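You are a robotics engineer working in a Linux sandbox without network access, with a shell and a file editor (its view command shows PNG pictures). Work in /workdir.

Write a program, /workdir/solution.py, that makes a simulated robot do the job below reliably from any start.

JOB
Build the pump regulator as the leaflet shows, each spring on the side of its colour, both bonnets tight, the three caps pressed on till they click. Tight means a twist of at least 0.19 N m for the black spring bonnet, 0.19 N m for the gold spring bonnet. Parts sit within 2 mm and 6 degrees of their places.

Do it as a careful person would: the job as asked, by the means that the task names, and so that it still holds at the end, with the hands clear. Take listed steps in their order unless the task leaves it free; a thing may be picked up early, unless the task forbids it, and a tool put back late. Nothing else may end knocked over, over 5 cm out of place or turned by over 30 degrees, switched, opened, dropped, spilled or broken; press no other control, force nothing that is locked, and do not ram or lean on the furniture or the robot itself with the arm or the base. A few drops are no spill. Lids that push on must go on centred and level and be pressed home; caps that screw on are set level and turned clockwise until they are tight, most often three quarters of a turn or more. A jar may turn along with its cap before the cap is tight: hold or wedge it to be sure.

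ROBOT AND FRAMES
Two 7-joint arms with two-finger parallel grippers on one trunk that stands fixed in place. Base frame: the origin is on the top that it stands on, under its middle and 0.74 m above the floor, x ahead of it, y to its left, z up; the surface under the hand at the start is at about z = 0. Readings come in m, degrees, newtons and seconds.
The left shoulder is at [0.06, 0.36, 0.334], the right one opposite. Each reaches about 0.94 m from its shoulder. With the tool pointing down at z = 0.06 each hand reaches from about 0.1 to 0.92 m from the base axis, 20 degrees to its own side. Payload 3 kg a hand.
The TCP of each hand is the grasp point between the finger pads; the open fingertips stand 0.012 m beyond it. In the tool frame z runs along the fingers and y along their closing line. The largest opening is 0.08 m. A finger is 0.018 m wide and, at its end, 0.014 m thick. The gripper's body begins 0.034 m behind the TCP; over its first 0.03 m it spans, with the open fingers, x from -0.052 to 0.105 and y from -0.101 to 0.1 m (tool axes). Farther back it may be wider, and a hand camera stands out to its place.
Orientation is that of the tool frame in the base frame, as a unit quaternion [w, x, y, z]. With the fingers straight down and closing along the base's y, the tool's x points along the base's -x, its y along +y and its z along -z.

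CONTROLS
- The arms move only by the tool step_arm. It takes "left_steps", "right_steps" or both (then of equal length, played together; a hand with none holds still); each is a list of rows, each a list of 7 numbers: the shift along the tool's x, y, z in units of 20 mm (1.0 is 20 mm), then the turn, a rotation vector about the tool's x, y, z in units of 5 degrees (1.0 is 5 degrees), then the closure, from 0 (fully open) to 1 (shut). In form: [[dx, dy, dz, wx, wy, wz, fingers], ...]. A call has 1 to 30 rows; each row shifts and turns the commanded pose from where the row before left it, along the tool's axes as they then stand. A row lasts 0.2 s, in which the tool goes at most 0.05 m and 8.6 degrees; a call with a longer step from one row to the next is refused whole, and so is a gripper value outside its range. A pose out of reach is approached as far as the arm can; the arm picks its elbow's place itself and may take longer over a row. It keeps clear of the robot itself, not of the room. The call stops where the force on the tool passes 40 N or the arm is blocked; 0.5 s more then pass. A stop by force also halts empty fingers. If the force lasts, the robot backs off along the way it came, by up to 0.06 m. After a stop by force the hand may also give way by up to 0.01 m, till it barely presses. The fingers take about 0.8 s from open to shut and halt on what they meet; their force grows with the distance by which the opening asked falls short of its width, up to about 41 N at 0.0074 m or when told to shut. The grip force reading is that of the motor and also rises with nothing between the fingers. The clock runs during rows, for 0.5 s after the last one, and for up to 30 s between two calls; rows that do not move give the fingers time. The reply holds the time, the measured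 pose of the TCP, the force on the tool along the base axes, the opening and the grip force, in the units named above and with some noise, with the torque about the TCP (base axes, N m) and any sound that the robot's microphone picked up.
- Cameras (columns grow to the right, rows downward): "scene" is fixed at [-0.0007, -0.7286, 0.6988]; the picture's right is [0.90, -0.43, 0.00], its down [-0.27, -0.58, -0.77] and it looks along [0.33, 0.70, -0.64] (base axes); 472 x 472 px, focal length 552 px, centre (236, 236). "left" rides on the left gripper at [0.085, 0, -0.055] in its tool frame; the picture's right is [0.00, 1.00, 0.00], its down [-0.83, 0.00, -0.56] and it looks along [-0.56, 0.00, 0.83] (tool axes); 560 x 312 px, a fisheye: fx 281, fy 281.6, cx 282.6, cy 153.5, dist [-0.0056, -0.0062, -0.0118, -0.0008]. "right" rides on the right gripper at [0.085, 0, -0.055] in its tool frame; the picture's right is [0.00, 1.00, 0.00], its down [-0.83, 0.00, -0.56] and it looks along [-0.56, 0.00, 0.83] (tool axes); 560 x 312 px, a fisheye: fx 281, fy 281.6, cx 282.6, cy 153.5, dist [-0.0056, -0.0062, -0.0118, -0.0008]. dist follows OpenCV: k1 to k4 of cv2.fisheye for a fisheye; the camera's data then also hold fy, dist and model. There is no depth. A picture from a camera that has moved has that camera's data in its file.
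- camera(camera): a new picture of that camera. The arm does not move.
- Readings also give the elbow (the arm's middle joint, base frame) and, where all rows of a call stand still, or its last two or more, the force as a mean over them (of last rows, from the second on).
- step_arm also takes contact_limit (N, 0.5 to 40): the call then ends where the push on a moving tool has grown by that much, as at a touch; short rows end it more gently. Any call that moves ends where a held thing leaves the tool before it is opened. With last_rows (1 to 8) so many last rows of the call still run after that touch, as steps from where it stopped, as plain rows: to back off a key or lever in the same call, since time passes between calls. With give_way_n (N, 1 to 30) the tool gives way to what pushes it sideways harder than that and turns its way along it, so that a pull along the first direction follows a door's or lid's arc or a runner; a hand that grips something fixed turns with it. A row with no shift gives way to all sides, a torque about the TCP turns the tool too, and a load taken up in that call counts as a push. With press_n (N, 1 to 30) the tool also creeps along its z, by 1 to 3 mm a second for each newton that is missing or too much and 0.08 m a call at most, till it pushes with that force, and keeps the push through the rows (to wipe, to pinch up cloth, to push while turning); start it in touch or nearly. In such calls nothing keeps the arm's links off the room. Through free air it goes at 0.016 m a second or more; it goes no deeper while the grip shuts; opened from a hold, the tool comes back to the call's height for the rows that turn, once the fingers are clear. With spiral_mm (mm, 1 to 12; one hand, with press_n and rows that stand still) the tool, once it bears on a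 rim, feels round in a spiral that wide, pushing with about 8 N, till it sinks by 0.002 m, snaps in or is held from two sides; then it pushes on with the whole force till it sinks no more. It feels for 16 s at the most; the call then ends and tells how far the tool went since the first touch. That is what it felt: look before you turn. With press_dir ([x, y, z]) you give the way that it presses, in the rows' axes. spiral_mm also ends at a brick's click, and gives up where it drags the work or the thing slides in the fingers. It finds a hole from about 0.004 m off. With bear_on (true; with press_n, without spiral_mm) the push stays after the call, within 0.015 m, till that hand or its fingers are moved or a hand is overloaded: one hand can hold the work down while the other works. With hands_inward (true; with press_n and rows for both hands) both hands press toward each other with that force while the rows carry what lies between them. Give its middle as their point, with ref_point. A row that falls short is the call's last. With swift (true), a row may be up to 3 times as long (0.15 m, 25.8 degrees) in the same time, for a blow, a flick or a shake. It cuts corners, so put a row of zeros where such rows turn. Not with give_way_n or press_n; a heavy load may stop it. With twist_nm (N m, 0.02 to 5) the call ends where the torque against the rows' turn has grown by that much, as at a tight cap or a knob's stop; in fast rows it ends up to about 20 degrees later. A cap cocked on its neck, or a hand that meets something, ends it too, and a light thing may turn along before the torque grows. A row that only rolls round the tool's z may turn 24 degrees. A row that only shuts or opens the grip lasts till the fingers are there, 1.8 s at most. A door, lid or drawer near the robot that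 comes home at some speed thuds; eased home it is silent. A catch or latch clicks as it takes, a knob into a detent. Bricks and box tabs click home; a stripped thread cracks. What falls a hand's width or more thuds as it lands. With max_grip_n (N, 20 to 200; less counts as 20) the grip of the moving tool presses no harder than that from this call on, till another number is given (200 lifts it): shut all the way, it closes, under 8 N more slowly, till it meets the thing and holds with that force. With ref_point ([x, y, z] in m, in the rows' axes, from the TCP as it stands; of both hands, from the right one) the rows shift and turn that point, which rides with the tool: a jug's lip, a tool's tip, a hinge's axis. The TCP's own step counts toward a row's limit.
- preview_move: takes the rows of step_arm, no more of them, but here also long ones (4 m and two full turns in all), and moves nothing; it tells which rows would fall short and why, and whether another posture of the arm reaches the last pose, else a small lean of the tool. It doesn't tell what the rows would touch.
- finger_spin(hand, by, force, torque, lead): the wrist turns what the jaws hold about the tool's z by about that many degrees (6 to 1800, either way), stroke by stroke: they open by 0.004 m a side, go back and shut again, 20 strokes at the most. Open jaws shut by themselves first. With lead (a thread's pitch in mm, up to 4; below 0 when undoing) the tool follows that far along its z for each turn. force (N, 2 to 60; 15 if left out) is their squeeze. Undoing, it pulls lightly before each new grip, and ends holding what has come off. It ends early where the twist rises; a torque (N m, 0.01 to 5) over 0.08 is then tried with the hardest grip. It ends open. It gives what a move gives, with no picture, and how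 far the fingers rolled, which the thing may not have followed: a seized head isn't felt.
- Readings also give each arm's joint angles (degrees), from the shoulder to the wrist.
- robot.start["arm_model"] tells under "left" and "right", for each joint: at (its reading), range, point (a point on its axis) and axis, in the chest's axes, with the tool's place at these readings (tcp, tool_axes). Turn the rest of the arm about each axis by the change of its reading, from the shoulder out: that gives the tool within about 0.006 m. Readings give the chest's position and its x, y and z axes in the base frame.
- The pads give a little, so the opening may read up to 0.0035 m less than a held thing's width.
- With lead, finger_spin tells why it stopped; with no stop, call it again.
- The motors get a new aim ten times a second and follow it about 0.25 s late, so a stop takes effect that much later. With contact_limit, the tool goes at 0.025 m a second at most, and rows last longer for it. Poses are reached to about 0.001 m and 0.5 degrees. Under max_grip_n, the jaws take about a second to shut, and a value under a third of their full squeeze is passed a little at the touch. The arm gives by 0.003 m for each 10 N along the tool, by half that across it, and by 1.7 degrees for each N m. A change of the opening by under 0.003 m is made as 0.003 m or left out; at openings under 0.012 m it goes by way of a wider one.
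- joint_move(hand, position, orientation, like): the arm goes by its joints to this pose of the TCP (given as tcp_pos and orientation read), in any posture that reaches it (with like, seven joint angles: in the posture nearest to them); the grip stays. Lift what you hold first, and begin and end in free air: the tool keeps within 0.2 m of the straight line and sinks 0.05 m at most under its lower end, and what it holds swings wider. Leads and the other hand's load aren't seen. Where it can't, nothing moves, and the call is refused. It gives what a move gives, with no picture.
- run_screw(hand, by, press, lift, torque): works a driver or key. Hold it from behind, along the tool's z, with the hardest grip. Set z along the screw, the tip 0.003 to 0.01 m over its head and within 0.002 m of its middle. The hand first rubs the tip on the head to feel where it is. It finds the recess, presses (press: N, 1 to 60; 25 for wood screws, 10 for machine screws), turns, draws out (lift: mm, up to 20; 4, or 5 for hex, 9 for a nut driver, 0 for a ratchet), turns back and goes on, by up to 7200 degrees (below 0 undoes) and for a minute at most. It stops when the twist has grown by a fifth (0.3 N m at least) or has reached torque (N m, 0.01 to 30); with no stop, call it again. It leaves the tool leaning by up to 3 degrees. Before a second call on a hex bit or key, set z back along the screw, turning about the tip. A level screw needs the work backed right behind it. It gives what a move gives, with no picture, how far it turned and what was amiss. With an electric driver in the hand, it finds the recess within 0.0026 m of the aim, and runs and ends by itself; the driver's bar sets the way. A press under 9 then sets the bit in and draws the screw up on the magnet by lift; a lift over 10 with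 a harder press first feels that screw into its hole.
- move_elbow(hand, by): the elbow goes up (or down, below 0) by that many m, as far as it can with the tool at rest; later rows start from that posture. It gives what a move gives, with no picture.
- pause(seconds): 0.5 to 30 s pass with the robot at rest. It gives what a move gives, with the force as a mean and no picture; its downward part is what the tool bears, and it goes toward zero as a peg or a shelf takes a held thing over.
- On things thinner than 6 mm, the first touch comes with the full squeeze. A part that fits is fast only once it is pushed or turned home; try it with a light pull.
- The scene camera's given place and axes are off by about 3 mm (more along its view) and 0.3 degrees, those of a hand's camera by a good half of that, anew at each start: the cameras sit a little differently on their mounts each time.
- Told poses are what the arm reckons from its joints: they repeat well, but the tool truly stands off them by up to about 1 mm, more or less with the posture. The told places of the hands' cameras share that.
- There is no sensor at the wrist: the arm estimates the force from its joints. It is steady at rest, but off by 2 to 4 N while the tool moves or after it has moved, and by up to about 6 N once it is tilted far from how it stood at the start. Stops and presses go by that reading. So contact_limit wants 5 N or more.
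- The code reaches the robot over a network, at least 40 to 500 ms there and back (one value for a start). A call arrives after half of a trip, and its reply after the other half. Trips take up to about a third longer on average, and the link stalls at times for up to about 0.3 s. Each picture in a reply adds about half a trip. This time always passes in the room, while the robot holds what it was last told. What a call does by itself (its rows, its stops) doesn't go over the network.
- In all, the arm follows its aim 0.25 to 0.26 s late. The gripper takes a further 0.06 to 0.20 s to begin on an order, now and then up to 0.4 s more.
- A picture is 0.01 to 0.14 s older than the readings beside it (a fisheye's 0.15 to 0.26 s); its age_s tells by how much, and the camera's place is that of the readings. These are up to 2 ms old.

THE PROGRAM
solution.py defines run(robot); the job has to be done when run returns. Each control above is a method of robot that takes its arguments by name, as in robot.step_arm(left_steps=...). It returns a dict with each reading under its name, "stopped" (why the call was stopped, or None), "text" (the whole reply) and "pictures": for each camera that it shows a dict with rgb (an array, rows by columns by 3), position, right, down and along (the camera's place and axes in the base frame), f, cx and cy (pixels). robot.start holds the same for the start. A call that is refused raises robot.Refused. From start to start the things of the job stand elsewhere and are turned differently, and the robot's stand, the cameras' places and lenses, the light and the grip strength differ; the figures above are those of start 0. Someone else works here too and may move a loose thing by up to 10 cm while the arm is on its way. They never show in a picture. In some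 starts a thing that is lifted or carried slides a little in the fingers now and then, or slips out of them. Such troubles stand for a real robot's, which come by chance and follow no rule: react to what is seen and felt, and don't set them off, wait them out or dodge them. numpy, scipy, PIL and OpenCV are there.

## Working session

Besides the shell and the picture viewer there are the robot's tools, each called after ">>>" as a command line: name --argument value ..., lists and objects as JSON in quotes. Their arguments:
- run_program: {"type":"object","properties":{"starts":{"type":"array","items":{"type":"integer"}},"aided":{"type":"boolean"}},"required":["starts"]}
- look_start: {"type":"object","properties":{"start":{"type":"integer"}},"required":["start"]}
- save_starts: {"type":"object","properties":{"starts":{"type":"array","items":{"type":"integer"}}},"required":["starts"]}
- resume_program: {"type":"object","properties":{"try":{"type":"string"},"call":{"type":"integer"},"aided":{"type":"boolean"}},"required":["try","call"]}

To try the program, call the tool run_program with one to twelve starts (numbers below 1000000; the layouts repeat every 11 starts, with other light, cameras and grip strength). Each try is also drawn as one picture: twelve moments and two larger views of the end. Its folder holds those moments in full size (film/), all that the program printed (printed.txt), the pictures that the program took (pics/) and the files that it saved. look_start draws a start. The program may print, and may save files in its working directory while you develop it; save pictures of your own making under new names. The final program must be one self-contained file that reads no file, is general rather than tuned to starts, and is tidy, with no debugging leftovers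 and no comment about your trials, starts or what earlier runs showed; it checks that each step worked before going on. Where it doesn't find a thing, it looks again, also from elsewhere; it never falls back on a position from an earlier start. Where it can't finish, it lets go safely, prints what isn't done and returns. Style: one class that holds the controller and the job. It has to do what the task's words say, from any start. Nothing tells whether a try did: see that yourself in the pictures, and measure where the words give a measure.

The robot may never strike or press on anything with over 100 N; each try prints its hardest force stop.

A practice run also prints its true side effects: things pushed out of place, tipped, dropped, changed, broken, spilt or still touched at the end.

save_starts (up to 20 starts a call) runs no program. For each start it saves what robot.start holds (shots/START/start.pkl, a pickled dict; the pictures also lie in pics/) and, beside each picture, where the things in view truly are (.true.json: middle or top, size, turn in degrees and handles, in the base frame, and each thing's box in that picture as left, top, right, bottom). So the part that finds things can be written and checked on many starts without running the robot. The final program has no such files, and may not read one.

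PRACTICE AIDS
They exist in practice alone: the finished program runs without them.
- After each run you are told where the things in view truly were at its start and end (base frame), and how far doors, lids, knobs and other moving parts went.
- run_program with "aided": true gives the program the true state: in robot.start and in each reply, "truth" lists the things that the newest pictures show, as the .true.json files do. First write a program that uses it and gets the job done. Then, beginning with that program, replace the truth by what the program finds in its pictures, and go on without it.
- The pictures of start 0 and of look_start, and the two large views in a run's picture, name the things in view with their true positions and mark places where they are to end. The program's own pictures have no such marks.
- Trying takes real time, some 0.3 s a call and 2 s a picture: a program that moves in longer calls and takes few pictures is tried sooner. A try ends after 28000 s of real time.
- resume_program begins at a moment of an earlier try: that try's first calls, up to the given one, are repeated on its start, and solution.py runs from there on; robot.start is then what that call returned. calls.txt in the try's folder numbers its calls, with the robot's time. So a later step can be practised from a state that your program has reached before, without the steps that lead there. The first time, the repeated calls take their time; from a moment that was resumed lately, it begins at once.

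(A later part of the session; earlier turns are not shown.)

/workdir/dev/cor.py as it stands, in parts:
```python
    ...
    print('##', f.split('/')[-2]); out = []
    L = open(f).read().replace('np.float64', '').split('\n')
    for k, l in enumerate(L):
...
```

View /workdir/runs/050_start125/film.png

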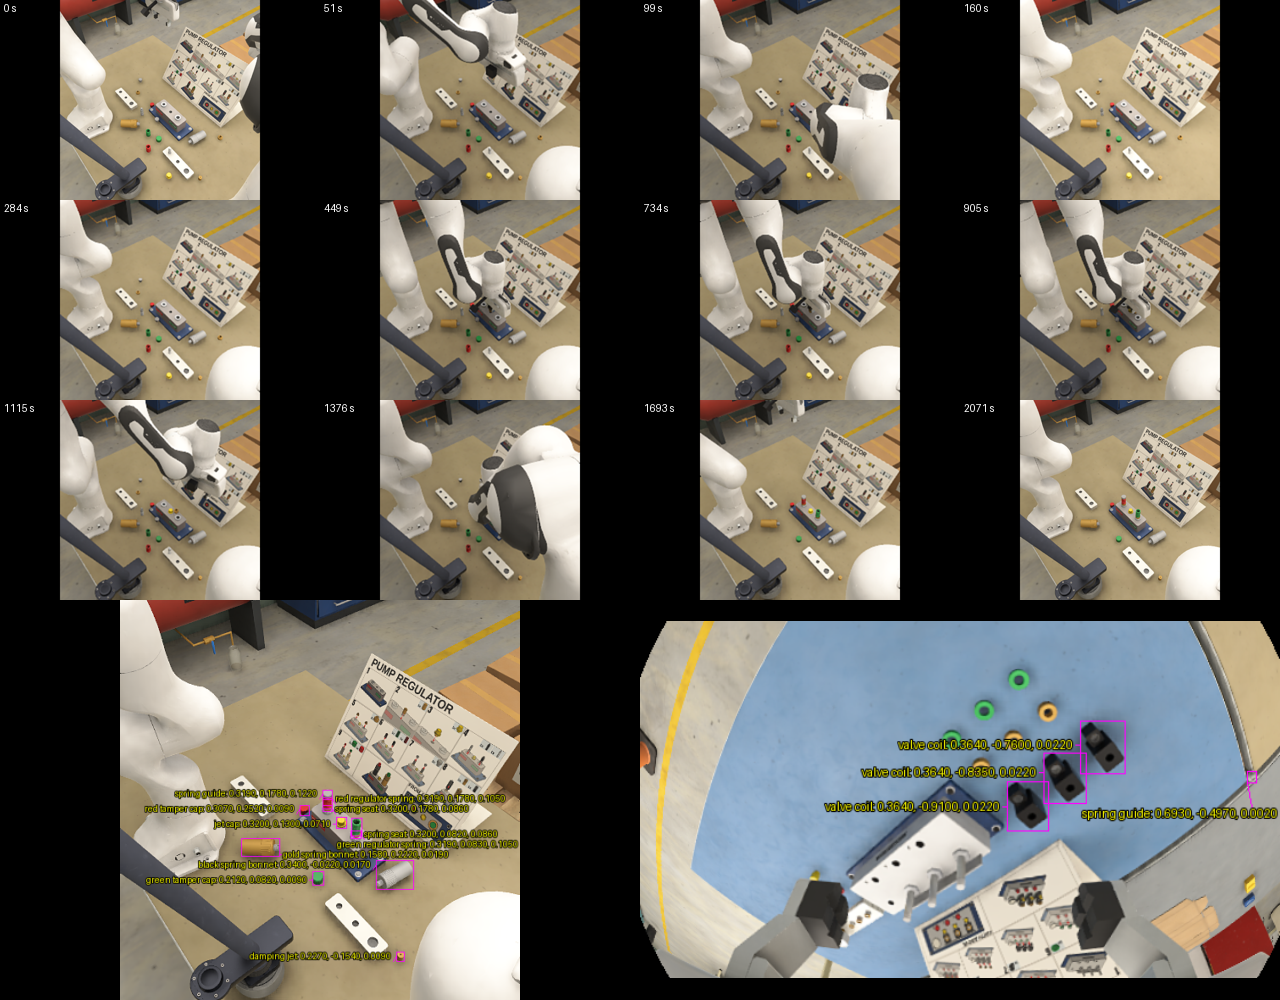

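```bash
cd /workdir && sed -n 150,330p runs/050_start125/log.txt | cut -c1-260 | sed 's/np.float64//g' | grep -v '^travel\|^swing'
```

```text
block grey ((0.7501562208664657), {'centre': array([0.232, 0.368, 0.   ]), 'yaw': -92.0})
carrier {'centre': array([0.2293, 0.3686, 0.    ]), 'yaw': (-90.05073609992311)}
block grey ((0.7011946806966978), {'centre': array([ 0.2  , -0.052,  0.   ]), 'yaw': -92.0})
carrier {'centre': array([ 0.1997, -0.0479,  0.    ]), 'yaw': (-90.28149392487255)}
   holes pressure spool [0.26, 0.32, 0.26, 0.42, 0.21, 0.22]
   holes flow spool [0.3, 0.34, 0.31, 0.39, 0.22, 0.23]
   blob yellow [ 0.138 -0.07   0.   ] 0.9 [('jet cap', 'upright', 2679, (0.87), (0.91), 0.6), ('jet cap', 'lying', 2661, (0.88), (0.91), 0.61), ('jet cap', 'lying', 2449, (0.81), (0.9), 0.54), ('jet c
   flip 0.6 0.47
   blob red [0.308 0.252 0.   ] 0.93 [('red tamper cap', 'upright', 3170, (0.97), (0.58), 0.59), ('red tamper cap', 'lying', 3083, (0.92), (0.58), 0.53), ('red regulator spring', 'lying', 2741, (0.92), np.float
   hollow -4.15
   blob red [0.148 0.07  0.   ] 0.91 [('red regulator spring', 'upright', 4157, (0.87), (0.89), 0.64)]
   blob green [0.212 0.082 0.   ] 0.94 [('green tamper cap', 'lying', 3693, (0.91), (0.91), 0.71), ('green tamper cap', 'upright', 3485, (0.85), (0.8), 0.71)]
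   hollow -3.52
   blob green [0.192 0.13  0.   ] 0.91 [('green regulator spring', 'upright', 4187, (0.91), (0.9), 0.67)]
   blob brass [0.15 0.23 0.  ] 0.93 [('gold spring bonnet', 'lying', 13857, (0.91), (0.71), 0.57), ('gold spring bonnet', 'lying', 13375, (0.87), (0.72), 0.53)]
   flip 0.57 0.54
   blob brass [0.302 0.366 0.   ] 0.89 [('spring seat', 'upright', 2134, (0.91), (0.86), 0.77), ('spring seat', 'lying', 1767, (0.84), (0.85), 0.51), ('spring seat', 'lying', 1749, (0.78), (0.85), 0.4
   flip 0.77 0.46
   blob brass [ 0.426 -0.082  0.   ] 0.82 [('spring seat', 'lying', 1311, (0.68), (0.71), 0.42), ('damping jet', 'lying', 1305, (0.77), (0.79), 0.45), ('spring seat', 'lying', 1302, (0.7), (0.68), 0.3
   blob brass [ 0.226 -0.152  0.   ] 0.59 [('damping jet', 'upright', 1210, (0.59), (0.85), 0.45)]
   blob grey [ 0.322 -0.016  0.   ] 0.94 [('black spring bonnet', 'lying', 26234, (0.86), (0.75), 0.39), ('black spring bonnet', 'lying', 24788, (0.82), (0.69), 0.37)]
   flip 0.39 0.35
   blob grey [0.364 0.428 0.   ] 0.84 [('spring guide', 'upright', 2467, (0.89), (0.88), 0.68), ('spring guide', 'lying', 1852, (0.65), (0.9), 0.38)]
   flip 0.68 0.29
   blob grey [0.236 0.24  0.   ] 0.77 [('flow spool', 'upright', 2982, (0.79), (0.68), 0.55), ('pressure spool', 'upright', 2783, (0.91), (0.7), 0.53)]
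   blob grey [0.268 0.166 0.   ] 0.69 [('spring guide', 'upright', 2508, (0.83), (0.55), 0.42)]
   flip 0.42 0.28
   blob grey [0.314 0.206 0.068] 0.34 [('spring guide', 'inverted', -482, (0.48), (0.04), 0.2), ('spring guide', 'lying', -504, (0.63), (0.04), 0.24), ('spring guide', 'upright', -562, (0.28), (0.05),
   blob grey [ 0.198 -0.118  0.018] 0.32 [('spring guide', 'lying', -134, (0.72), (0.06), 0.38)]
   blob grey [ 0.214 -0.118  0.018] 0.27 [('spring guide', 'lying', -135, (0.68), (0.06), 0.38)]
   blob grey [0.32  0.19  0.078] 0.26 [('spring guide', 'lying', -570, (0.56), (0.04), 0.29), ('spring guide', 'inverted', -577, (0.23), (0.05), 0.23), ('spring guide', 'lying', -676, (0.53), (0.03), 
         truth jet cap upright [ 0.1367 -0.0672  0.0115] err [-2.3  3.8 -0.5] tilt 0 age 0
         truth red tamper cap upright [0.3071 0.251  0.009 ] err [ 0.1 -1.   0. ] tilt 0 age 0
         truth red regulator spring upright [0.1465 0.0698 0.018 ] err [ 0.5 -0.2  0. ] tilt 0 age 0
         truth green tamper cap upright [0.2114 0.0806 0.009 ] err [-0.6 -1.4  0. ] tilt 0 age 0
         truth green regulator spring upright [0.1919 0.1308 0.018 ] err [-0.1 -1.2  0. ] tilt 0 age 0
         truth gold spring bonnet lying [0.1572 0.2214 0.0194] err [-0.8 -0.6  0.4] tilt 89 age 0
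         truth spring seat upright [0.3024 0.367  0.0075] err [-0.6 -1.  -0.5] tilt 0 age 0
         truth damping jet lying [ 0.4262 -0.0827  0.0065] err [199.2  71.3  -2.5] tilt 0 age 0
         truth black spring bonnet lying [ 0.3397 -0.0243  0.0174] err [-0.3 -2.3  0.4] tilt 89 age 0
         truth spring guide upright [0.363  0.4279 0.0105] err [-0.  -1.1 -0.5] tilt 0 age 0
         truth flow spool upright [0.2369 0.2398 0.0265] err [-0.1 -1.2 -0.5] tilt 0 age 0
         truth spring guide upright [0.268  0.1641 0.0105] err [-0.  -1.9 -0.5] tilt 0 age 0
  try 10.5 right [ 0.434  -0.0806  0.0154] [ 15. -10.   0.] 0.037000000000000005
chosen after 0
   elbow [6.7, 20.8, 27.5, 136.6, -11.3, 34.7, 28.0] 365.9
  [pic 41 view_from_above t=368.8]
   rivals 0.45 [0.58, 0.44]
   confirm damping jet fit 0.89 seen 0.98 edges 0.58 [-0.4 -1.7  2.5]
         truth damping jet upright [ 0.4258 -0.0844  0.009 ] err [198.8  69.6   0. ] tilt 0 age 0
UPSET the part lies a little otherwise
  try 0.0 left [ 0.4258 -0.0844  0.021 ] [0 0 0] 0.029
chosen after 0
  [pic 42 view_from_above t=392.6]
   rivals 0.5 [0.51, 0.47]
   confirm damping jet fit 0.98 seen 1.0 edges 0.5 [0.2 0.  0. ]
         truth damping jet upright [ 0.426  -0.0844  0.009 ] err [199.   69.6   0. ] tilt 0 age 0
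   arrived 0.028 [ 0.2  0.5 -0.4]
  [pic 43 pick t=399.9]
   rivals 0.38 [0.39, 0.42]
   confirm damping jet fit 0.98 seen 0.99 edges 0.38 [ 0.  -1.7  0. ]
         truth damping jet upright [ 0.426  -0.0861  0.009 ] err [199.   67.9   0. ] tilt 0 age 0
   arrived 0.0 [ 0.8  0.2 -0.1]
   shut [ 0.4275 -0.0862  0.0219] F [-0.4 -0.5  2.8] T [0.08, -0.08, 0.04] w 0.0111 30.0 None t 404.8
  try 0.0 left [0.3212 0.1293 0.0929] [0. 0. 0.] 0.023100000000000002
chosen after 0
   elbow [15.7, -6.4, 28.1, 165.3, 8.9, 20.6, 35.3] 412.7
  [pic 44 present t=414.3]
   sits damping jet 0.57 [ 0.  -0.1 -1.1] w 0.0111 0.0111
         truth damping jet upright [0.3198 0.1288 0.105 ] err [ 92.8 282.8  96. ] tilt 0 age 0
   peck (0, 0) sunk 1.0 of 4.5 [0.3224 0.1291 0.0889] F [-0.8  1.1 -0.2] T [-0.04, -0.19, 0.05] w 0.0109 30.0 stopped in row 5 (left hand): the force on the tool changed by as much as was asked; the commanded pose now lies on the row's line, as far along as th
   spiral sunk 1.6 [0.3136 0.1245 0.0883] F [ 1.6 -1.6  6. ] T [0.33, 0.0, 0.34] w 0.0109 30.3 None t 425.8
    ['the left tool went since the first touch: [-0.0083, -0.0048, -0.0004]']
   peck (2, 0) sunk 1.6 of 4.5 [0.3197 0.1289 0.0883] F [-0.3  0.7  1.5] T [0.01, 0.12, 0.14] w 0.0109 30.0 stopped in row 5 (left hand): the force on the tool changed by as much as was asked; the commanded pose now lies on the row's line, as far along as the 
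   spiral sunk 1.3 [0.3198 0.1291 0.0886] F [-0.1 -0.3  0.1] T [0.1, -0.06, 0.15] w 0.0108 30.2 stopped in row 2 (left hand): the force on the tool passed its limit at 40 N (the readings are from after the stop); the commanded pose is now the measured one t 43
    ['the left tool went since the first touch: [0.0, 0.0002, 0.0003]', 'stops so far: 1, the hardest at 40 N', 'stopped in row 2 (left hand): the force on the tool passed its limit at 40 N (the readings are from after the stop); the commanded pose is now the 
   peck (-2, 0) sunk 1.5 of 4.5 [0.3239 0.129  0.0884] F [-1.  -0.2  0. ] T [0.18, -0.1, 0.17] w 0.0108 30.4 stopped in row 5 (left hand): the force on the tool changed by as much as was asked; the commanded pose now lies on the row's line, as far along as the
   spiral sunk 1.7 [0.324  0.1324 0.0882] F [-0.3 -0.9  1.1] T [-0.08, 0.0, 0.11] w 0.0109 29.9 stopped in row 2 (left hand): the force on the tool passed its limit at 40 N (the readings are from after the stop); the commanded pose is now the measured one t 44
    ['the left tool went since the first touch: [0.0006, 0.003, -0.0001]', 'stops so far: 2, the hardest at 40 N', 'stopped in row 2 (left hand): the force on the tool passed its limit at 40 N (the readings are from after the stop); the commanded pose is now t
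UPSET the part did not go in
  try 2.7 left [ 0.4215 -0.07    0.0219] [0. 0. 0.] 0.0268
chosen after 0
   arrived 0.01 [-0.2  0.4  0.4]
   arrived -0.006 [-0.1 -0.   5.4]
   set down -0.6 [ 0.4214 -0.07    0.0213] F [-0.4  0.4  1.8] T [-0.01, 0.03, 0.29] w 0.0108 29.9 stopped in row 10 (left hand): the force on the tool changed by as much as was asked; the commanded pose now lies on the row's line, as far along as the tool got 
  try 0.0 left [ 0.42  -0.07   0.021] [0 0 0] 0.029
chosen after 0
  [pic 45 view_from_above t=469.1]
   rivals 0.56 [0.58, 0.47]
   confirm damping jet fit 0.98 seen 0.99 edges 0.56 [ 0.4 -1.3  0. ]
         truth damping jet upright [ 0.4204 -0.0713  0.009 ] err [193.4  82.7   0. ] tilt 0 age 0
   arrived 0.028 [ 0.2 -0.1 -0.4]
  [pic 46 pick t=475.4]
   rivals 0.39 [0.42, 0.43]
   confirm damping jet fit 0.98 seen 0.98 edges 0.39 [ 0.2 -1.3  0. ]
         truth damping jet upright [ 0.4206 -0.0726  0.009 ] err [193.6  81.4   0. ] tilt 0 age 0
   arrived 0.0 [ 0.1  0.1 -0.2]
   shut [ 0.4207 -0.0725  0.0221] F [-2.   0.9  2.2] T [0.0, -0.15, 0.23] w 0.0108 29.3 None t 480.1
  try 0.0 left [0.32   0.1293 0.0931] [0. 0. 0.] 0.0228
chosen after 0
   elbow [17.3, -6.5, 26.5, 165.5, 8.3, 20.7, 36.3] 488.1
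  [pic 47 present t=489.6]
   sits damping jet 0.56 [-0.   0.  -2.2] w 0.0108 0.0108
         truth damping jet upright [0.3194 0.1288 0.1052] err [ 92.4 282.8  96.2] tilt 0 age 0
   peck (0, 0) sunk 3.3 of 4.5 [0.3201 0.1289 0.089 ] F [-1.   0.2  0.3] T [-0.01, -0.16, 0.28] w 0.0108 30.2 stopped in row 6 (left hand): the force on the tool changed by as much as was asked; the commanded pose now lies on the row's line, as far along as th
   spiral sunk 3.7 [0.3203 0.1299 0.0886] F [-1.5  0.9  4. ] T [0.24, 0.04, 0.12] w 0.0108 29.8 stopped in row 2 (left hand): it sank and bears again, or is held from two sides; the commanded pose is now the measured one t 503.9
    ['the left tool went since the first touch: [0.0, 0.0013, -0.0006]', 'stops so far: 2, the hardest at 40 N', 'stopped in row 2 (left hand): it sank and bears again, or is held from two sides; the commanded pose is now the measured one']
   peck (2, 0) sunk 4.0 of 4.5 [0.3184 0.1288 0.0883] F [-0.8  0.   0.3] T [0.09, -0.16, 0.26] w 0.0108 30.1 stopped in row 7 (left hand): the force on the tool changed by as much as was asked; the commanded pose now lies on the row's line, as far along as the
   spiral sunk 4.1 [0.3192 0.1298 0.0882] F [-0.2 -0.9  0.2] T [0.17, -0.07, 0.06] w 0.0108 30.0 stopped in row 2 (left hand): it sank and bears again, or is held from two sides; the commanded pose is now the measured one t 515.4
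    ['the left tool went since the first touch: [0.001, 0.0011, 0.0]', 'stops so far: 2, the hardest at 40 N', 'stopped in row 2 (left hand): it sank and bears again, or is held from two sides; the commanded pose is now the measured one']
   peck (-2, 0) sunk 3.9 of 4.5 [0.3223 0.129  0.0884] F [-0.4  0.4  0.4] T [-0.05, 0.05, 0.09] w 0.0108 30.6 stopped in row 6 (left hand): the force on the tool changed by as much as was asked; the commanded pose now lies on the row's line, as far along as th
   spiral sunk 4.0 [0.3203 0.1296 0.0883] F [-1.1  1.2 -0.2] T [0.01, -0.08, 0.25] w 0.0109 29.7 stopped in row 2 (left hand): the force on the tool passed its limit at 58 N (the readings are from after the stop); the commanded pose is now the measured one t 5
    ['the left tool went since the first touch: [-0.0023, 0.0008, 0.0]', 'stops so far: 3, the hardest at 58 N', 'stopped in row 2 (left hand): the force on the tool passed its limit at 58 N (the readings are from after the stop); the commanded pose is now the
UPSET the part did not go in
  try 2.7 left [ 0.4202 -0.07    0.0243] [0. 0. 0.] 0.0268
chosen after 0
   arrived 0.01 [-0.3 -0.4  0.2]
   arrived -0.006 [ 0.2 -0.5  2.9]
   set down -3.1 [ 0.4204 -0.0705  0.0212] F [-0.5  0.   0.9] T [0.08, -0.08, 0.36] w 0.0108 30.0 stopped in row 11 (left hand): the force on the tool changed by as much as was asked; the commanded pose now lies on the row's line, as far along as the tool got 
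  try 0.0 left [ 0.4203 -0.0704  0.021 ] [0 0 0] 0.029
chosen after 0
  [pic 48 view_from_above t=549.3]
   rivals 0.6 [0.6, 0.48]
   confirm damping jet fit 0.98 seen 0.99 edges 0.6 [-1.6 -2.3  0. ]
         truth damping jet upright [ 0.4186 -0.0727  0.009 ] err [191.6  81.3   0. ] tilt 0 age 0
   arrived 0.028 [-0.  -0.3  0.2]
  [pic 49 pick t=555.4]
   rivals 0.4 [0.4, 0.42]
   confirm damping jet fit 0.98 seen 0.99 edges 0.4 [ 0.  -0.8  0. ]
         truth damping jet upright [ 0.4186 -0.0735  0.009 ] err [191.6  80.5   0. ] tilt 0 age 0
   arrived 0.0 [ 0.4 -0.8 -0.1]
   shut [ 0.419  -0.0738  0.0217] F [0.8 0.4 1.8] T [0.02, -0.03, 0.03] w 0.0108 29.7 None t 560.2
  try 0.0 left [0.3201 0.1293 0.0927] [0. 0. 0.] 0.0228
chosen after 0
   elbow [18.3, -6.4, 25.4, 165.5, 7.6, 20.6, 36.5] 568.3
  [pic 50 present t=569.9]
   sits damping jet 0.58 [-0.  -0.5 -2.3] w 0.0108 0.0108
         truth damping jet upright [0.3195 0.1295 0.1051] err [ 92.5 283.5  96.1] tilt 0 age 0
   peck (0, 0) sunk 2.9 of 4.5 [0.3214 0.1292 0.0891] F [ 0.2  0.1 -0.4] T [0.07, 0.1, 0.17] w 0.0108 30.6 stopped in row 7 (left hand): the force on the tool changed by as much as was asked; the commanded pose now lies on the row's line, as far along as the t
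   spiral sunk 3.3 [0.3196 0.1283 0.0887] F [0.2 0.6 0.8] T [-0.02, -0.05, 0.16] w 0.0108 30.0 stopped in row 2 (left hand): it sank and bears again, or is held from two sides; the commanded pose is now the measured one t 583.6
    ['the left tool went since the first touch: [-0.0013, -0.0005, -0.0005]', 'stops so far: 3, the hardest at 58 N', 'stopped in row 2 (left hand): it sank and bears again, or is held from two sides; the commanded pose is now the measured one']
   peck (2, 0) sunk 3.2 of 4.5 [0.3185 0.129  0.0888] F [-0.1 -0.5 -0.3] T [0.21, 0.09, 0.16] w 0.0108 29.6 stopped in row 6 (left hand): the force on the tool changed by as much as was asked; the commanded pose now lies on the row's line, as far along as the 
   spiral sunk 3.7 [0.3214 0.1292 0.0883] F [0.1 0.8 0.3] T [-0.07, 0.0, 0.03] w 0.0108 29.9 stopped in row 2 (left hand): it sank and bears again, or is held from two sides; the commanded pose is now the measured one t 593.4
    ['the left tool went since the first touch: [0.0027, 0.0002, -0.0003]', 'stops so far: 3, the hardest at 58 N', 'stopped in row 2 (left hand): it sank and bears again, or is held from two sides; the commanded pose is now the measured one']
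   peck (-2, 0) sunk 3.8 of 4.5 [0.3222 0.1288 0.0882] F [0.1 0.5 0.7] T [-0.14, 0.02, 0.13] w 0.0108 29.9 stopped in row 6 (left hand): the force on the tool changed by as much as was asked; the commanded pose now lies on the row's line, as far along as the t
   spiral sunk 3.8 [0.3222 0.1287 0.0882] F [-0.5  0.2  0.4] T [-0.09, 0.09, 0.12] w 0.0108 29.9 stopped in row 2 (left hand): the force on the tool passed its limit at 40 N (the readings are from after the stop); the commanded pose is now the measured one t 6
    ['the left tool went since the first touch: [0.0, 0.0, 0.0]', 'stops so far: 4, the hardest at 58 N', 'stopped in row 2 (left hand): the force on the tool passed its limit at 40 N (the readings are from after the stop); the commanded pose is now the measur
UPSET the part did not go in
  try 2.7 left [ 0.4203 -0.07    0.0241] [0. 0. 0.] 0.0268
chosen after 0
   arrived 0.01 [-0.2 -0.   0.4]
   arrived -0.006 [ 0.6 -0.2  3.2]
   set down -2.8 [ 0.4209 -0.0702  0.0213] F [-0.6  0.5  1.8] T [0.11, 0.09, 0.15] w 0.0108 30.0 stopped in row 11 (left hand): the force on the tool changed by as much as was asked; the commanded pose now lies on the row's line, as far along as the tool got t
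  try 0.0 left [ 0.4206 -0.0701  0.021 ] [0 0 0] 0.029
chosen after 0
  [pic 51 view_from_above t=623.7]
   rivals 0.52 [0.54, 0.46]
   confirm damping jet fit 0.98 seen 0.99 edges 0.52 [-0.5 -0.1  0. ]
         truth damping jet upright [ 0.4202 -0.0701  0.009 ] err [193.2  83.9   0. ] tilt 0 age 0
   arrived 0.028 [-0.2 -0.1  0.3]
  [pic 52 pick t=630.1]
   rivals 0.41 [0.41, 0.43]
   confirm damping jet fit 0.98 seen 0.99 edges 0.41 [ 0.2 -3.   0. ]
         truth damping jet upright [ 0.4203 -0.0731  0.009 ] err [193.3  80.9   0. ] tilt 0 age 0
UPSET the part lies a little otherwise
  try 0.0 left [ 0.4203 -0.0731  0.021 ] [0 0 0] 0.029
chosen after 0
```

```bash
cd /workdir && cat src/30_find.py
```

```text
    # ---------------------------------------------------------------- finding the fixtures

    @staticmethod
    def grid(xs, ys, cell):
        x, y = np.meshgrid(np.arange(*xs, cell), np.arange(*ys, cell), indexing='ij')
        return np.dstack([x, y, np.zeros_like(x)])

    def plan(self, views, images, points):
        """The mean of what the views' images show at a grid of points; near views count more."""
        total, weights = 0.0, 0.4
        for view, image in zip(views, images):
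            local = self.seen_from(view, points)
            pixels = self.flatten(local)
            weight = np.minimum(0.35 / np.linalg.norm(local, axis=-1), 1.3) ** 2
            weight *= self.sample((image != 0).astype(np.float32), pixels)
            total, weights = total + weight * self.sample(image, pixels), weights + weight
        return total / weights

    def evidence(self, view, colour, hidden=()):
        """An image that is 1 where a colour shows, -1 on the bare bench and 0 where neither can be told."""
        shares = view['shares']
        shown = shares[colour] * ~(view['robot'] | self.cover(view, hidden, 2))
        return (shown.astype(np.float32) - shares['bench']) * view['clear'] / 255

    def find_block(self, views, colour, height, x, y, area, yaws, hidden=()):
        """The place where a level rectangle (its spans in mm) of a colour stands out best from the bench."""
        points = self.grid(*area, 0.004)
        plan = self.plan(views, [self.evidence(view, colour, hidden) for view in views], points + height * UP)
        size = (int(np.hypot(np.abs(x).max(), np.abs(y).max()) / 4) + 5) * 0.004
        pattern, best = self.grid((-size, size + MM), (-size, size + MM), 0.004) / MM, (0.0, None)
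        for yaw in yaws:
            a, b = pattern @ self.heading(yaw), pattern @ self.heading(yaw + 90)
            outside = np.max([x[0] - a, a - x[1], y[0] - b, b - y[1]], 0)
            kernel = np.clip(-outside / 2, -1, 1) * (outside < 14)
            scores = cv2.filter2D(plan, -1, kernel / np.abs(kernel).sum(), borderType=cv2.BORDER_CONSTANT)
            if scores.max() > best[0]:
                best = scores.max(), dict(centre=points.reshape(-1, 3)[scores.argmax()], yaw=float(yaw))
        log('block', colour, best)
        return best[1] if best[0] > 0.25 else None

    def fit_place(self, views, place, shapes, reach, turn, hidden=()):
        """Moves a place on the bench till the shapes that stand there meet the views' edges."""
        for share in (1.0, 0.4):
            moves = self.shifts(reach * share, (1, 0, 0), (0, 1, 0)) + self.turns(turn * share, place['centre'], UP)
            shift, spin, _ = self.fit(views, shapes(place), place['centre'], moves, hidden)
            place.update(centre=place['centre'] + shift, yaw=place['yaw'] + self.bearing(spin[:, 0]))

    def slab(self, place, length, width, corner, heights):
        """A block with rounded upright edges, all in mm."""
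        return np.vstack([self.circle(centre, UP, corner * MM, 12) for centre in self.block(
            place, (corner - length / 2, length / 2 - corner), (corner - width / 2, width / 2 - corner), heights)])

    def body_shapes(self, body):
        return [([self.slab(body, 88, 220, 3, (0, 10))], 'blue'), ([self.slab(body, 56, 156, 8, (68,))], 'grey')]

    def carrier_shapes(self, carrier):
        return [([self.slab(carrier, 150, 40, 4, (0, 18))], 'grey')]

    def leaflet_piece(self, leaflet):
        return np.vstack([self.block(leaflet, (0, 193), (-210, 210), (0,)),
                          self.block(leaflet, (186, 193), (-210, 210), (265,))])

    def find_body(self, views):
        """Finds the regulator's body; which is its red side is told later, from close by."""
        self.body = self.find_block(views, 'blue', 0.01, (-44, 44), (-110, 110), ((0.1, 0.6), (-0.5, 0.5)),
                                    range(-90, 90, 3))
        if self.body:
            self.fit_place(views, self.body, self.body_shapes, 0.007, 3)

    def find_fixtures(self, views):
        """Finds the leaflet and the two carriers."""
        self.carriers = []
        self.leaflet = self.find_block(views, 'grey', 0.0, (0, 200), (-210, 210), ((0.3, 0.8), (-0.55, 0.65)),
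                                       range(-30, 31, 2), self.fixed_pieces())
        if self.leaflet:
            self.fit_place(views, self.leaflet, lambda place: [([self.leaflet_piece(place)], 'grey')], 0.012, 2)
            log('leaflet', self.leaflet)
        for _ in range(2):
            carrier = self.find_block(views, 'grey', 0.016, (-75, 75), (-20, 20), ((0.0, 0.62), (-0.56, 0.62)),
                                      range(-180, 0, 4), self.scenery())
            if carrier:
                self.fit_place(views, carrier, self.carrier_shapes, 0.006, 4, self.scenery())
                log('carrier', carrier)
                self.carriers.append(carrier)

    def bore_shapes(self, narrow):
        """The sharp edges on top of the empty body, with the narrow bore on a given side."""
        discs = [(0, 68, 6.7, 'dark'), (narrow, 77, 6.3, 'dark'), (-narrow, 77, 7.8, 'dark'),
                 (1, 78, 12.8, 'light'), (-1, 78, 12.8, 'light')]
        return [([self.circle(self.port(side) + z * MM * UP, UP, radius * MM, 48)], shade)
                for side, z, radius, shade in discs] + self.body_shapes(self.body)[1:]

    def calibrate(self, hand, views):
        """Fits the body and the mounting error of a hand's camera to views; the narrow bore marks the red side."""
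        def moves(view):
            return (self.shifts(size, (1, 0, 0), (0, 1, 0)) + self.turns(turn, self.body['centre'], UP)
                    + self.shifts(-size, *view['tool'].T) + self.turns(-turn, view['at'], *view['tool'].T))

        camera = self.cameras[hand]
        for size, turn in ((0.005, 0.3), (0.003, 0.6), (0.0015, 0.4), (0.001, 0.4)):
            fits = {narrow: self.align(views, self.bore_shapes(narrow), moves) for narrow in (1, -1)}
            narrow = max(fits, key=lambda narrow: fits[narrow][1])
            amounts, found = fits[narrow]
            log('   sides', [round(fit[1], 2) for fit in fits.values()])
            self.body = dict(centre=self.body['centre'] + size * np.append(amounts[:2], 0),
                             yaw=self.body['yaw'] + turn * amounts[2] + 90 * (1 - narrow))
            camera.update(offset=camera['offset'] + size * amounts[3:6],
                          turn=Rotation.from_rotvec(np.radians(turn) * amounts[6:]).as_matrix() @ camera['turn'])
        log('calibrated', hand, self.body, camera['offset'], np.degrees(Rotation.from_matrix(camera['turn']).as_rotvec()), found)
        if found > 0.55:
            camera['body'] = self.body

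    def find_bench(self, views):
        """Marks the cells of the height map that lie on the bench top."""
        points = self.grid(*BENCH, 0.004)
        images = [(view['shares']['bench'] / np.float32(127) - 1) * view['clear'] for view in views]
        plan = self.plan(views, images, points)
        bare = cv2.morphologyEx((plan > 0.2).astype(np.uint8), cv2.MORPH_OPEN, np.ones((5, 5), np.uint8))
        _, labels, sizes, _ = cv2.connectedComponentsWithStats(bare)
        top = points[labels == 1 + sizes[1:, cv2.CC_STAT_AREA].argmax()]
        self.bench = cv2.erode(self.height_map([top + UP]), np.ones((7, 7), np.uint8)) > 0

    def scenery(self):
        """Convex pieces of the body, the carriers and the leaflet."""
        return self.fixed_pieces() + ([self.leaflet_piece(self.leaflet)] if self.leaflet else [])

    # ---------------------------------------------------------------- finding the parts

    def posed(self, kind, spot, slope, heading=0.0):
        """A part that rests with its middle over a spot, its axis rising at a slope toward a heading."""
        axis = self.heading(heading) * np.cos(np.radians(slope)) + UP * np.sin(np.radians(slope))
        thing = dict(kind=kind, foot=spot - axis * self.length(kind) / 2, axis=axis)
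        thing['foot'][2] += spot[2] - np.vstack(self.hulls(thing))[:, 2].min()
        return thing

    def match(self, thing, views, images, reach):
        """Slides a part over the bench to where its outline holds the most evidence, and notes how well it fits."""
        steps = self.grid((-reach, reach + 1e-6), (-reach, reach + 1e-6), max(0.5 * MM, reach / 14))
        pieces, sums, area = self.hulls(thing, 16), np.zeros((*steps.shape[:2], 2)), 1.0
        for view, image in zip(views, images):
            local = self.seen_from(view, self.middle(thing) + steps)
            pixels = self.flatten(local)
            centre = pixels[len(steps) // 2, len(steps) // 2]
            if local[..., 2].min() < 0.04 or np.any(np.abs(centre - VIEW_SIZE / 2) > VIEW_SIZE / 2 + 20):
                continue
            flat = [cv2.convexHull(self.project(view, piece).astype(np.float32))[:, 0] for piece in pieces]
            corner, far = np.floor(np.vstack(flat).min(0)) - 1, np.ceil(np.vstack(flat).max(0)) + 2
            mask = np.zeros((3 * (far - corner)).astype(int)[::-1], np.float32)
            for outline in flat:
                cv2.fillConvexPoly(mask, np.round(3 * (outline - corner) + 1).astype(np.int32), 1)
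            mask = cv2.resize(mask, None, fx=1 / 3, fy=1 / 3, interpolation=cv2.INTER_AREA)
            span = np.ceil(np.abs(pixels - centre).max((0, 1))) + 1
            patch = self.sample(image, self.grid(*np.stack([corner - span, far + span], 1), 1).transpose(1, 0, 2))
            held, told = (cv2.matchTemplate(layer, mask, cv2.TM_CCORR) for layer in (patch, np.abs(patch)))
            held = (held + cv2.dilate(held, np.ones((3, 3), np.uint8))) / 2
            sums += self.sample(np.dstack([held, told]), pixels - centre + span)
            area += mask.sum()
        best = np.unravel_index(sums[..., 0].argmax(), steps.shape[:2])
        score, told = sums[best]
        return dict(thing, foot=thing['foot'] + steps[best], score=score - 0.08 * (area - told),
                    fit=score / (told + 20), seen=told / area)

    def poses_near(self, kind, spot, views, images):
        """The best place near a spot for each of the ways in which a part can rest."""
        def best(slope, headings, place, reach):
            things = [self.posed(kind, place * [1, 1, 0] + spot * UP, slope, heading) for heading in headings]
            return max((self.match(thing, views, images, reach) for thing in things), key=lambda thing: thing['score'])

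        plain, length = len(PARTS[kind].rings) == 1, self.length(kind)
        poses = [best(slope, [0], spot, 0.012) for slope in ([90] if plain or length > 0.03 else [90, -90])]
        for slope in PARTS[kind].lies:
            rough = best(slope, range(0, 180 if plain else 360, 20), spot, 0.008 + length / 3)
            for flip in [0] if plain else [0, 180]:
                headings = self.bearing(rough['axis']) + flip + np.array([-8, 0, 8])
                thing = best(slope, headings, self.middle(rough), 0.008)
                poses.append(best(slope, self.bearing(thing['axis']) + np.array([-4, 0, 4]), self.middle(thing), 0.004))
        return poses

    def colour_evidence(self, views, colour, known):
        """Evidence for a colour in each view, without what the scenery and the known parts account for."""
        hidden = [piece for thing in known for piece in self.hulls(thing)]
        if colour == 'grey':
            hidden += self.scenery()
        else:
            hidden += [self.leaflet_piece(self.leaflet)] if self.leaflet else []
            hidden += [self.block(self.body, (-28, 28), (-78, 78), (36, 60))] * (colour in ('red', 'green'))
        return [self.evidence(view, colour, hidden) for view in views]

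    def refine(self, thing, views, reach=0.003, hidden=()):
        """A part moved over the bench, and turned if it lies, till its outline meets the edges in the views."""
        middle, colour = self.middle(thing), PARTS[thing['kind']].colour
        moves = self.shifts(reach, (1, 0, 0), (0, 1, 0))
        if self.stance(thing) == 'lying':
            moves += self.turns(6, middle, UP)
        shift, spin, found = self.fit(views, [(self.hulls(thing, 48), colour)], middle, moves, hidden)
        foot = middle + shift + spin @ (thing['foot'] - middle)
        return dict(thing, foot=foot, axis=spin @ thing['axis'], edges=found)

    def best_resting(self, thing, views, images):
        """A short part as it is, or resting in another way if that clearly meets the edges in the views better."""
        if thing.get('sunk') or self.length(thing['kind']) > 0.04:
            return thing
        spot = self.middle(thing) * [1, 1, 0] + np.vstack(self.hulls(thing))[:, 2].min() * UP
        rivals = [self.refine(self.refine(rival, views), views, 0.001)
                  for rival in self.poses_near(thing['kind'], spot, views, images)]
        log('   rivals', round(thing['edges'], 2), [round(rival['edges'], 2) for rival in rivals])
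        return max([thing] + rivals, key=lambda pose: pose['edges'] + 0.1 * (pose is thing))

    def hollow_on_top(self, cap, views):
        """Above 0 where the views show that a tamper cap's dark, open end is the one taken for its top."""
        radius, votes = PARTS[cap['kind']].rings[0][2] * MM, 0.0
        for sign, centre in ((1, cap['foot'] + cap['axis'] * self.length(cap['kind'])), (-1, cap['foot'])):
            spots = np.stack([self.circle(centre, cap['axis'], share * radius) for share in (0.25, 0.82)])
            for view in views:
                sight = view['at'] + view['tool'] @ view['place'] - centre
                facing = sign * cap['axis'] @ self.unit(sight)
                pixels = self.project(view, spots)
                if facing > 0.3 and self.sample(view['clear'].astype(np.uint8), pixels).all():
                    middle, rim = np.median(self.sample(view['rgb'], pixels).max(2), 1)
                    votes += sign * facing * np.clip(0.75 - middle / (rim + 1), -0.25, 0.25) / np.linalg.norm(sight)
        return votes

    def right_way_up(self, thing, views):
        """A part as it is, or turned end for end if the views show it so."""
        kind, lying = thing['kind'], self.stance(thing) == 'lying'
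        span = 2 * self.balance(kind) if lying else self.length(kind)
        turned = dict(thing, foot=thing['foot'] + thing['axis'] * span, axis=-thing['axis'])
        if 'tamper' in kind:
            log('   hollow', round(self.hollow_on_top(thing, views), 2))
            return turned if self.hollow_on_top(thing, views) > 0 else thing
        if len(PARTS[kind].rings) > 1 and lying == (self.length(kind) > 0.03):
            for reach in (0.005, 0.001) if lying else (0.003,):
                turned = self.refine(turned, views, reach)
            log('   flip', round(thing['edges'], 2), round(turned['edges'], 2))
            return turned if turned['edges'] > thing['edges'] + 0.06 else thing
        return thing

    def spools_in_carriers(self, views, kinds, area):
        """The spools that stand in the carriers' holes."""
        holes = [hole for carrier in self.carriers for hole in self.block(carrier, (-50, 0, 50), (0,), (6,))
                 if all(low < value < high for value, (low, high) in zip(hole, area))]
        found = []
        for kind in ('pressure spool', 'flow spool'):
            taken = [thing['foot'] for thing in self.things + found]
            tries = [self.refine(dict(kind=kind, foot=hole, axis=UP, sunk=12), views, 0.0015) for hole in holes
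                     if kind in kinds and all(np.linalg.norm(hole - foot) > 0.01 for foot in taken)]
            log('   holes', kind, [round(t['edges'], 2) for t in tries])
            best = max(tries, key=lambda thing: thing['edges'], default=None)
            if best and best['edges'] > 0.42:
                found.append(best)
        return found

    @staticmethod
    def count_like(thing, things):
        """How many of some parts are of a part's kind and rest just like it."""
        return sum(other['kind'] == thing['kind'] and other['axis'] @ thing['axis'] > 0.95
                   and np.linalg.norm(other['foot'] - thing['foot']) < 0.004 for other in things)

    def detect(self, views, kinds, area=BENCH):
        """Looks in an area for parts of the listed kinds, apart from those already known."""
        points = self.grid(*area, MAP_CELL)
        points[..., 2] = self.at_points(self.height_map(self.fixed_pieces()), points)
        free = self.at_points(self.bench & (self.own < 0.04), points)
        found = self.spools_in_carriers(views, kinds, area)
        wanted = list(kinds)
        for thing in found:
            wanted.remove(thing['kind'])
        for colour in ('yellow', 'red', 'green', 'brass', 'grey'):
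            fresh, misses = free.copy(), 0
            while misses < 4 and any(PARTS[kind].colour == colour for kind in wanted):
                images = self.colour_evidence(views, colour, self.things + found)
                plan = cv2.GaussianBlur(self.plan(views, images, points + 0.008 * UP), (0, 0), 2.0) * fresh
                if plan.max() < 0.2:
                    break
                spot = points.reshape(-1, 3)[plan.argmax()]
                tries = [thing for kind in PARTS if PARTS[kind].colour == colour
                         for thing in self.poses_near(kind, spot, views, images)]
                most = max(thing['score'] for thing in tries)
                near = sorted(views, key=lambda view: np.linalg.norm(self.seen_from(view, spot)))[:12]
                tries = [self.refine(thing, near) for thing in tries if thing['score'] >= most - 0.25 * abs(most)]
                thing = max(tries, key=lambda thing: thing['score'] / abs(most) + 1.5 * thing['edges']
                            + 0.1 * (thing['kind'] in wanted) + 0.07 * thing['axis'][2]
                            - 0.3 * self.count_like(thing, self.misjudged))
                log('   blob', colour, spot, round(plan.max(), 2), [(t['kind'], self.stance(t), int(t['score']), round(t['fit'], 2), round(t['seen'], 2), round(t['edges'], 2)) for t in sorted(tries, key=lambda t: -t['score'])[:4]])
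                if thing['kind'] in wanted and thing['fit'] > 0.6 and thing['seen'] > 0.25:
                    wanted.remove(thing['kind'])
                    found.append(self.right_way_up(thing, near))
                else:
                    misses += 1
                    fresh &= np.linalg.norm((points - spot)[..., :2], axis=2) > 0.015
        return found
```

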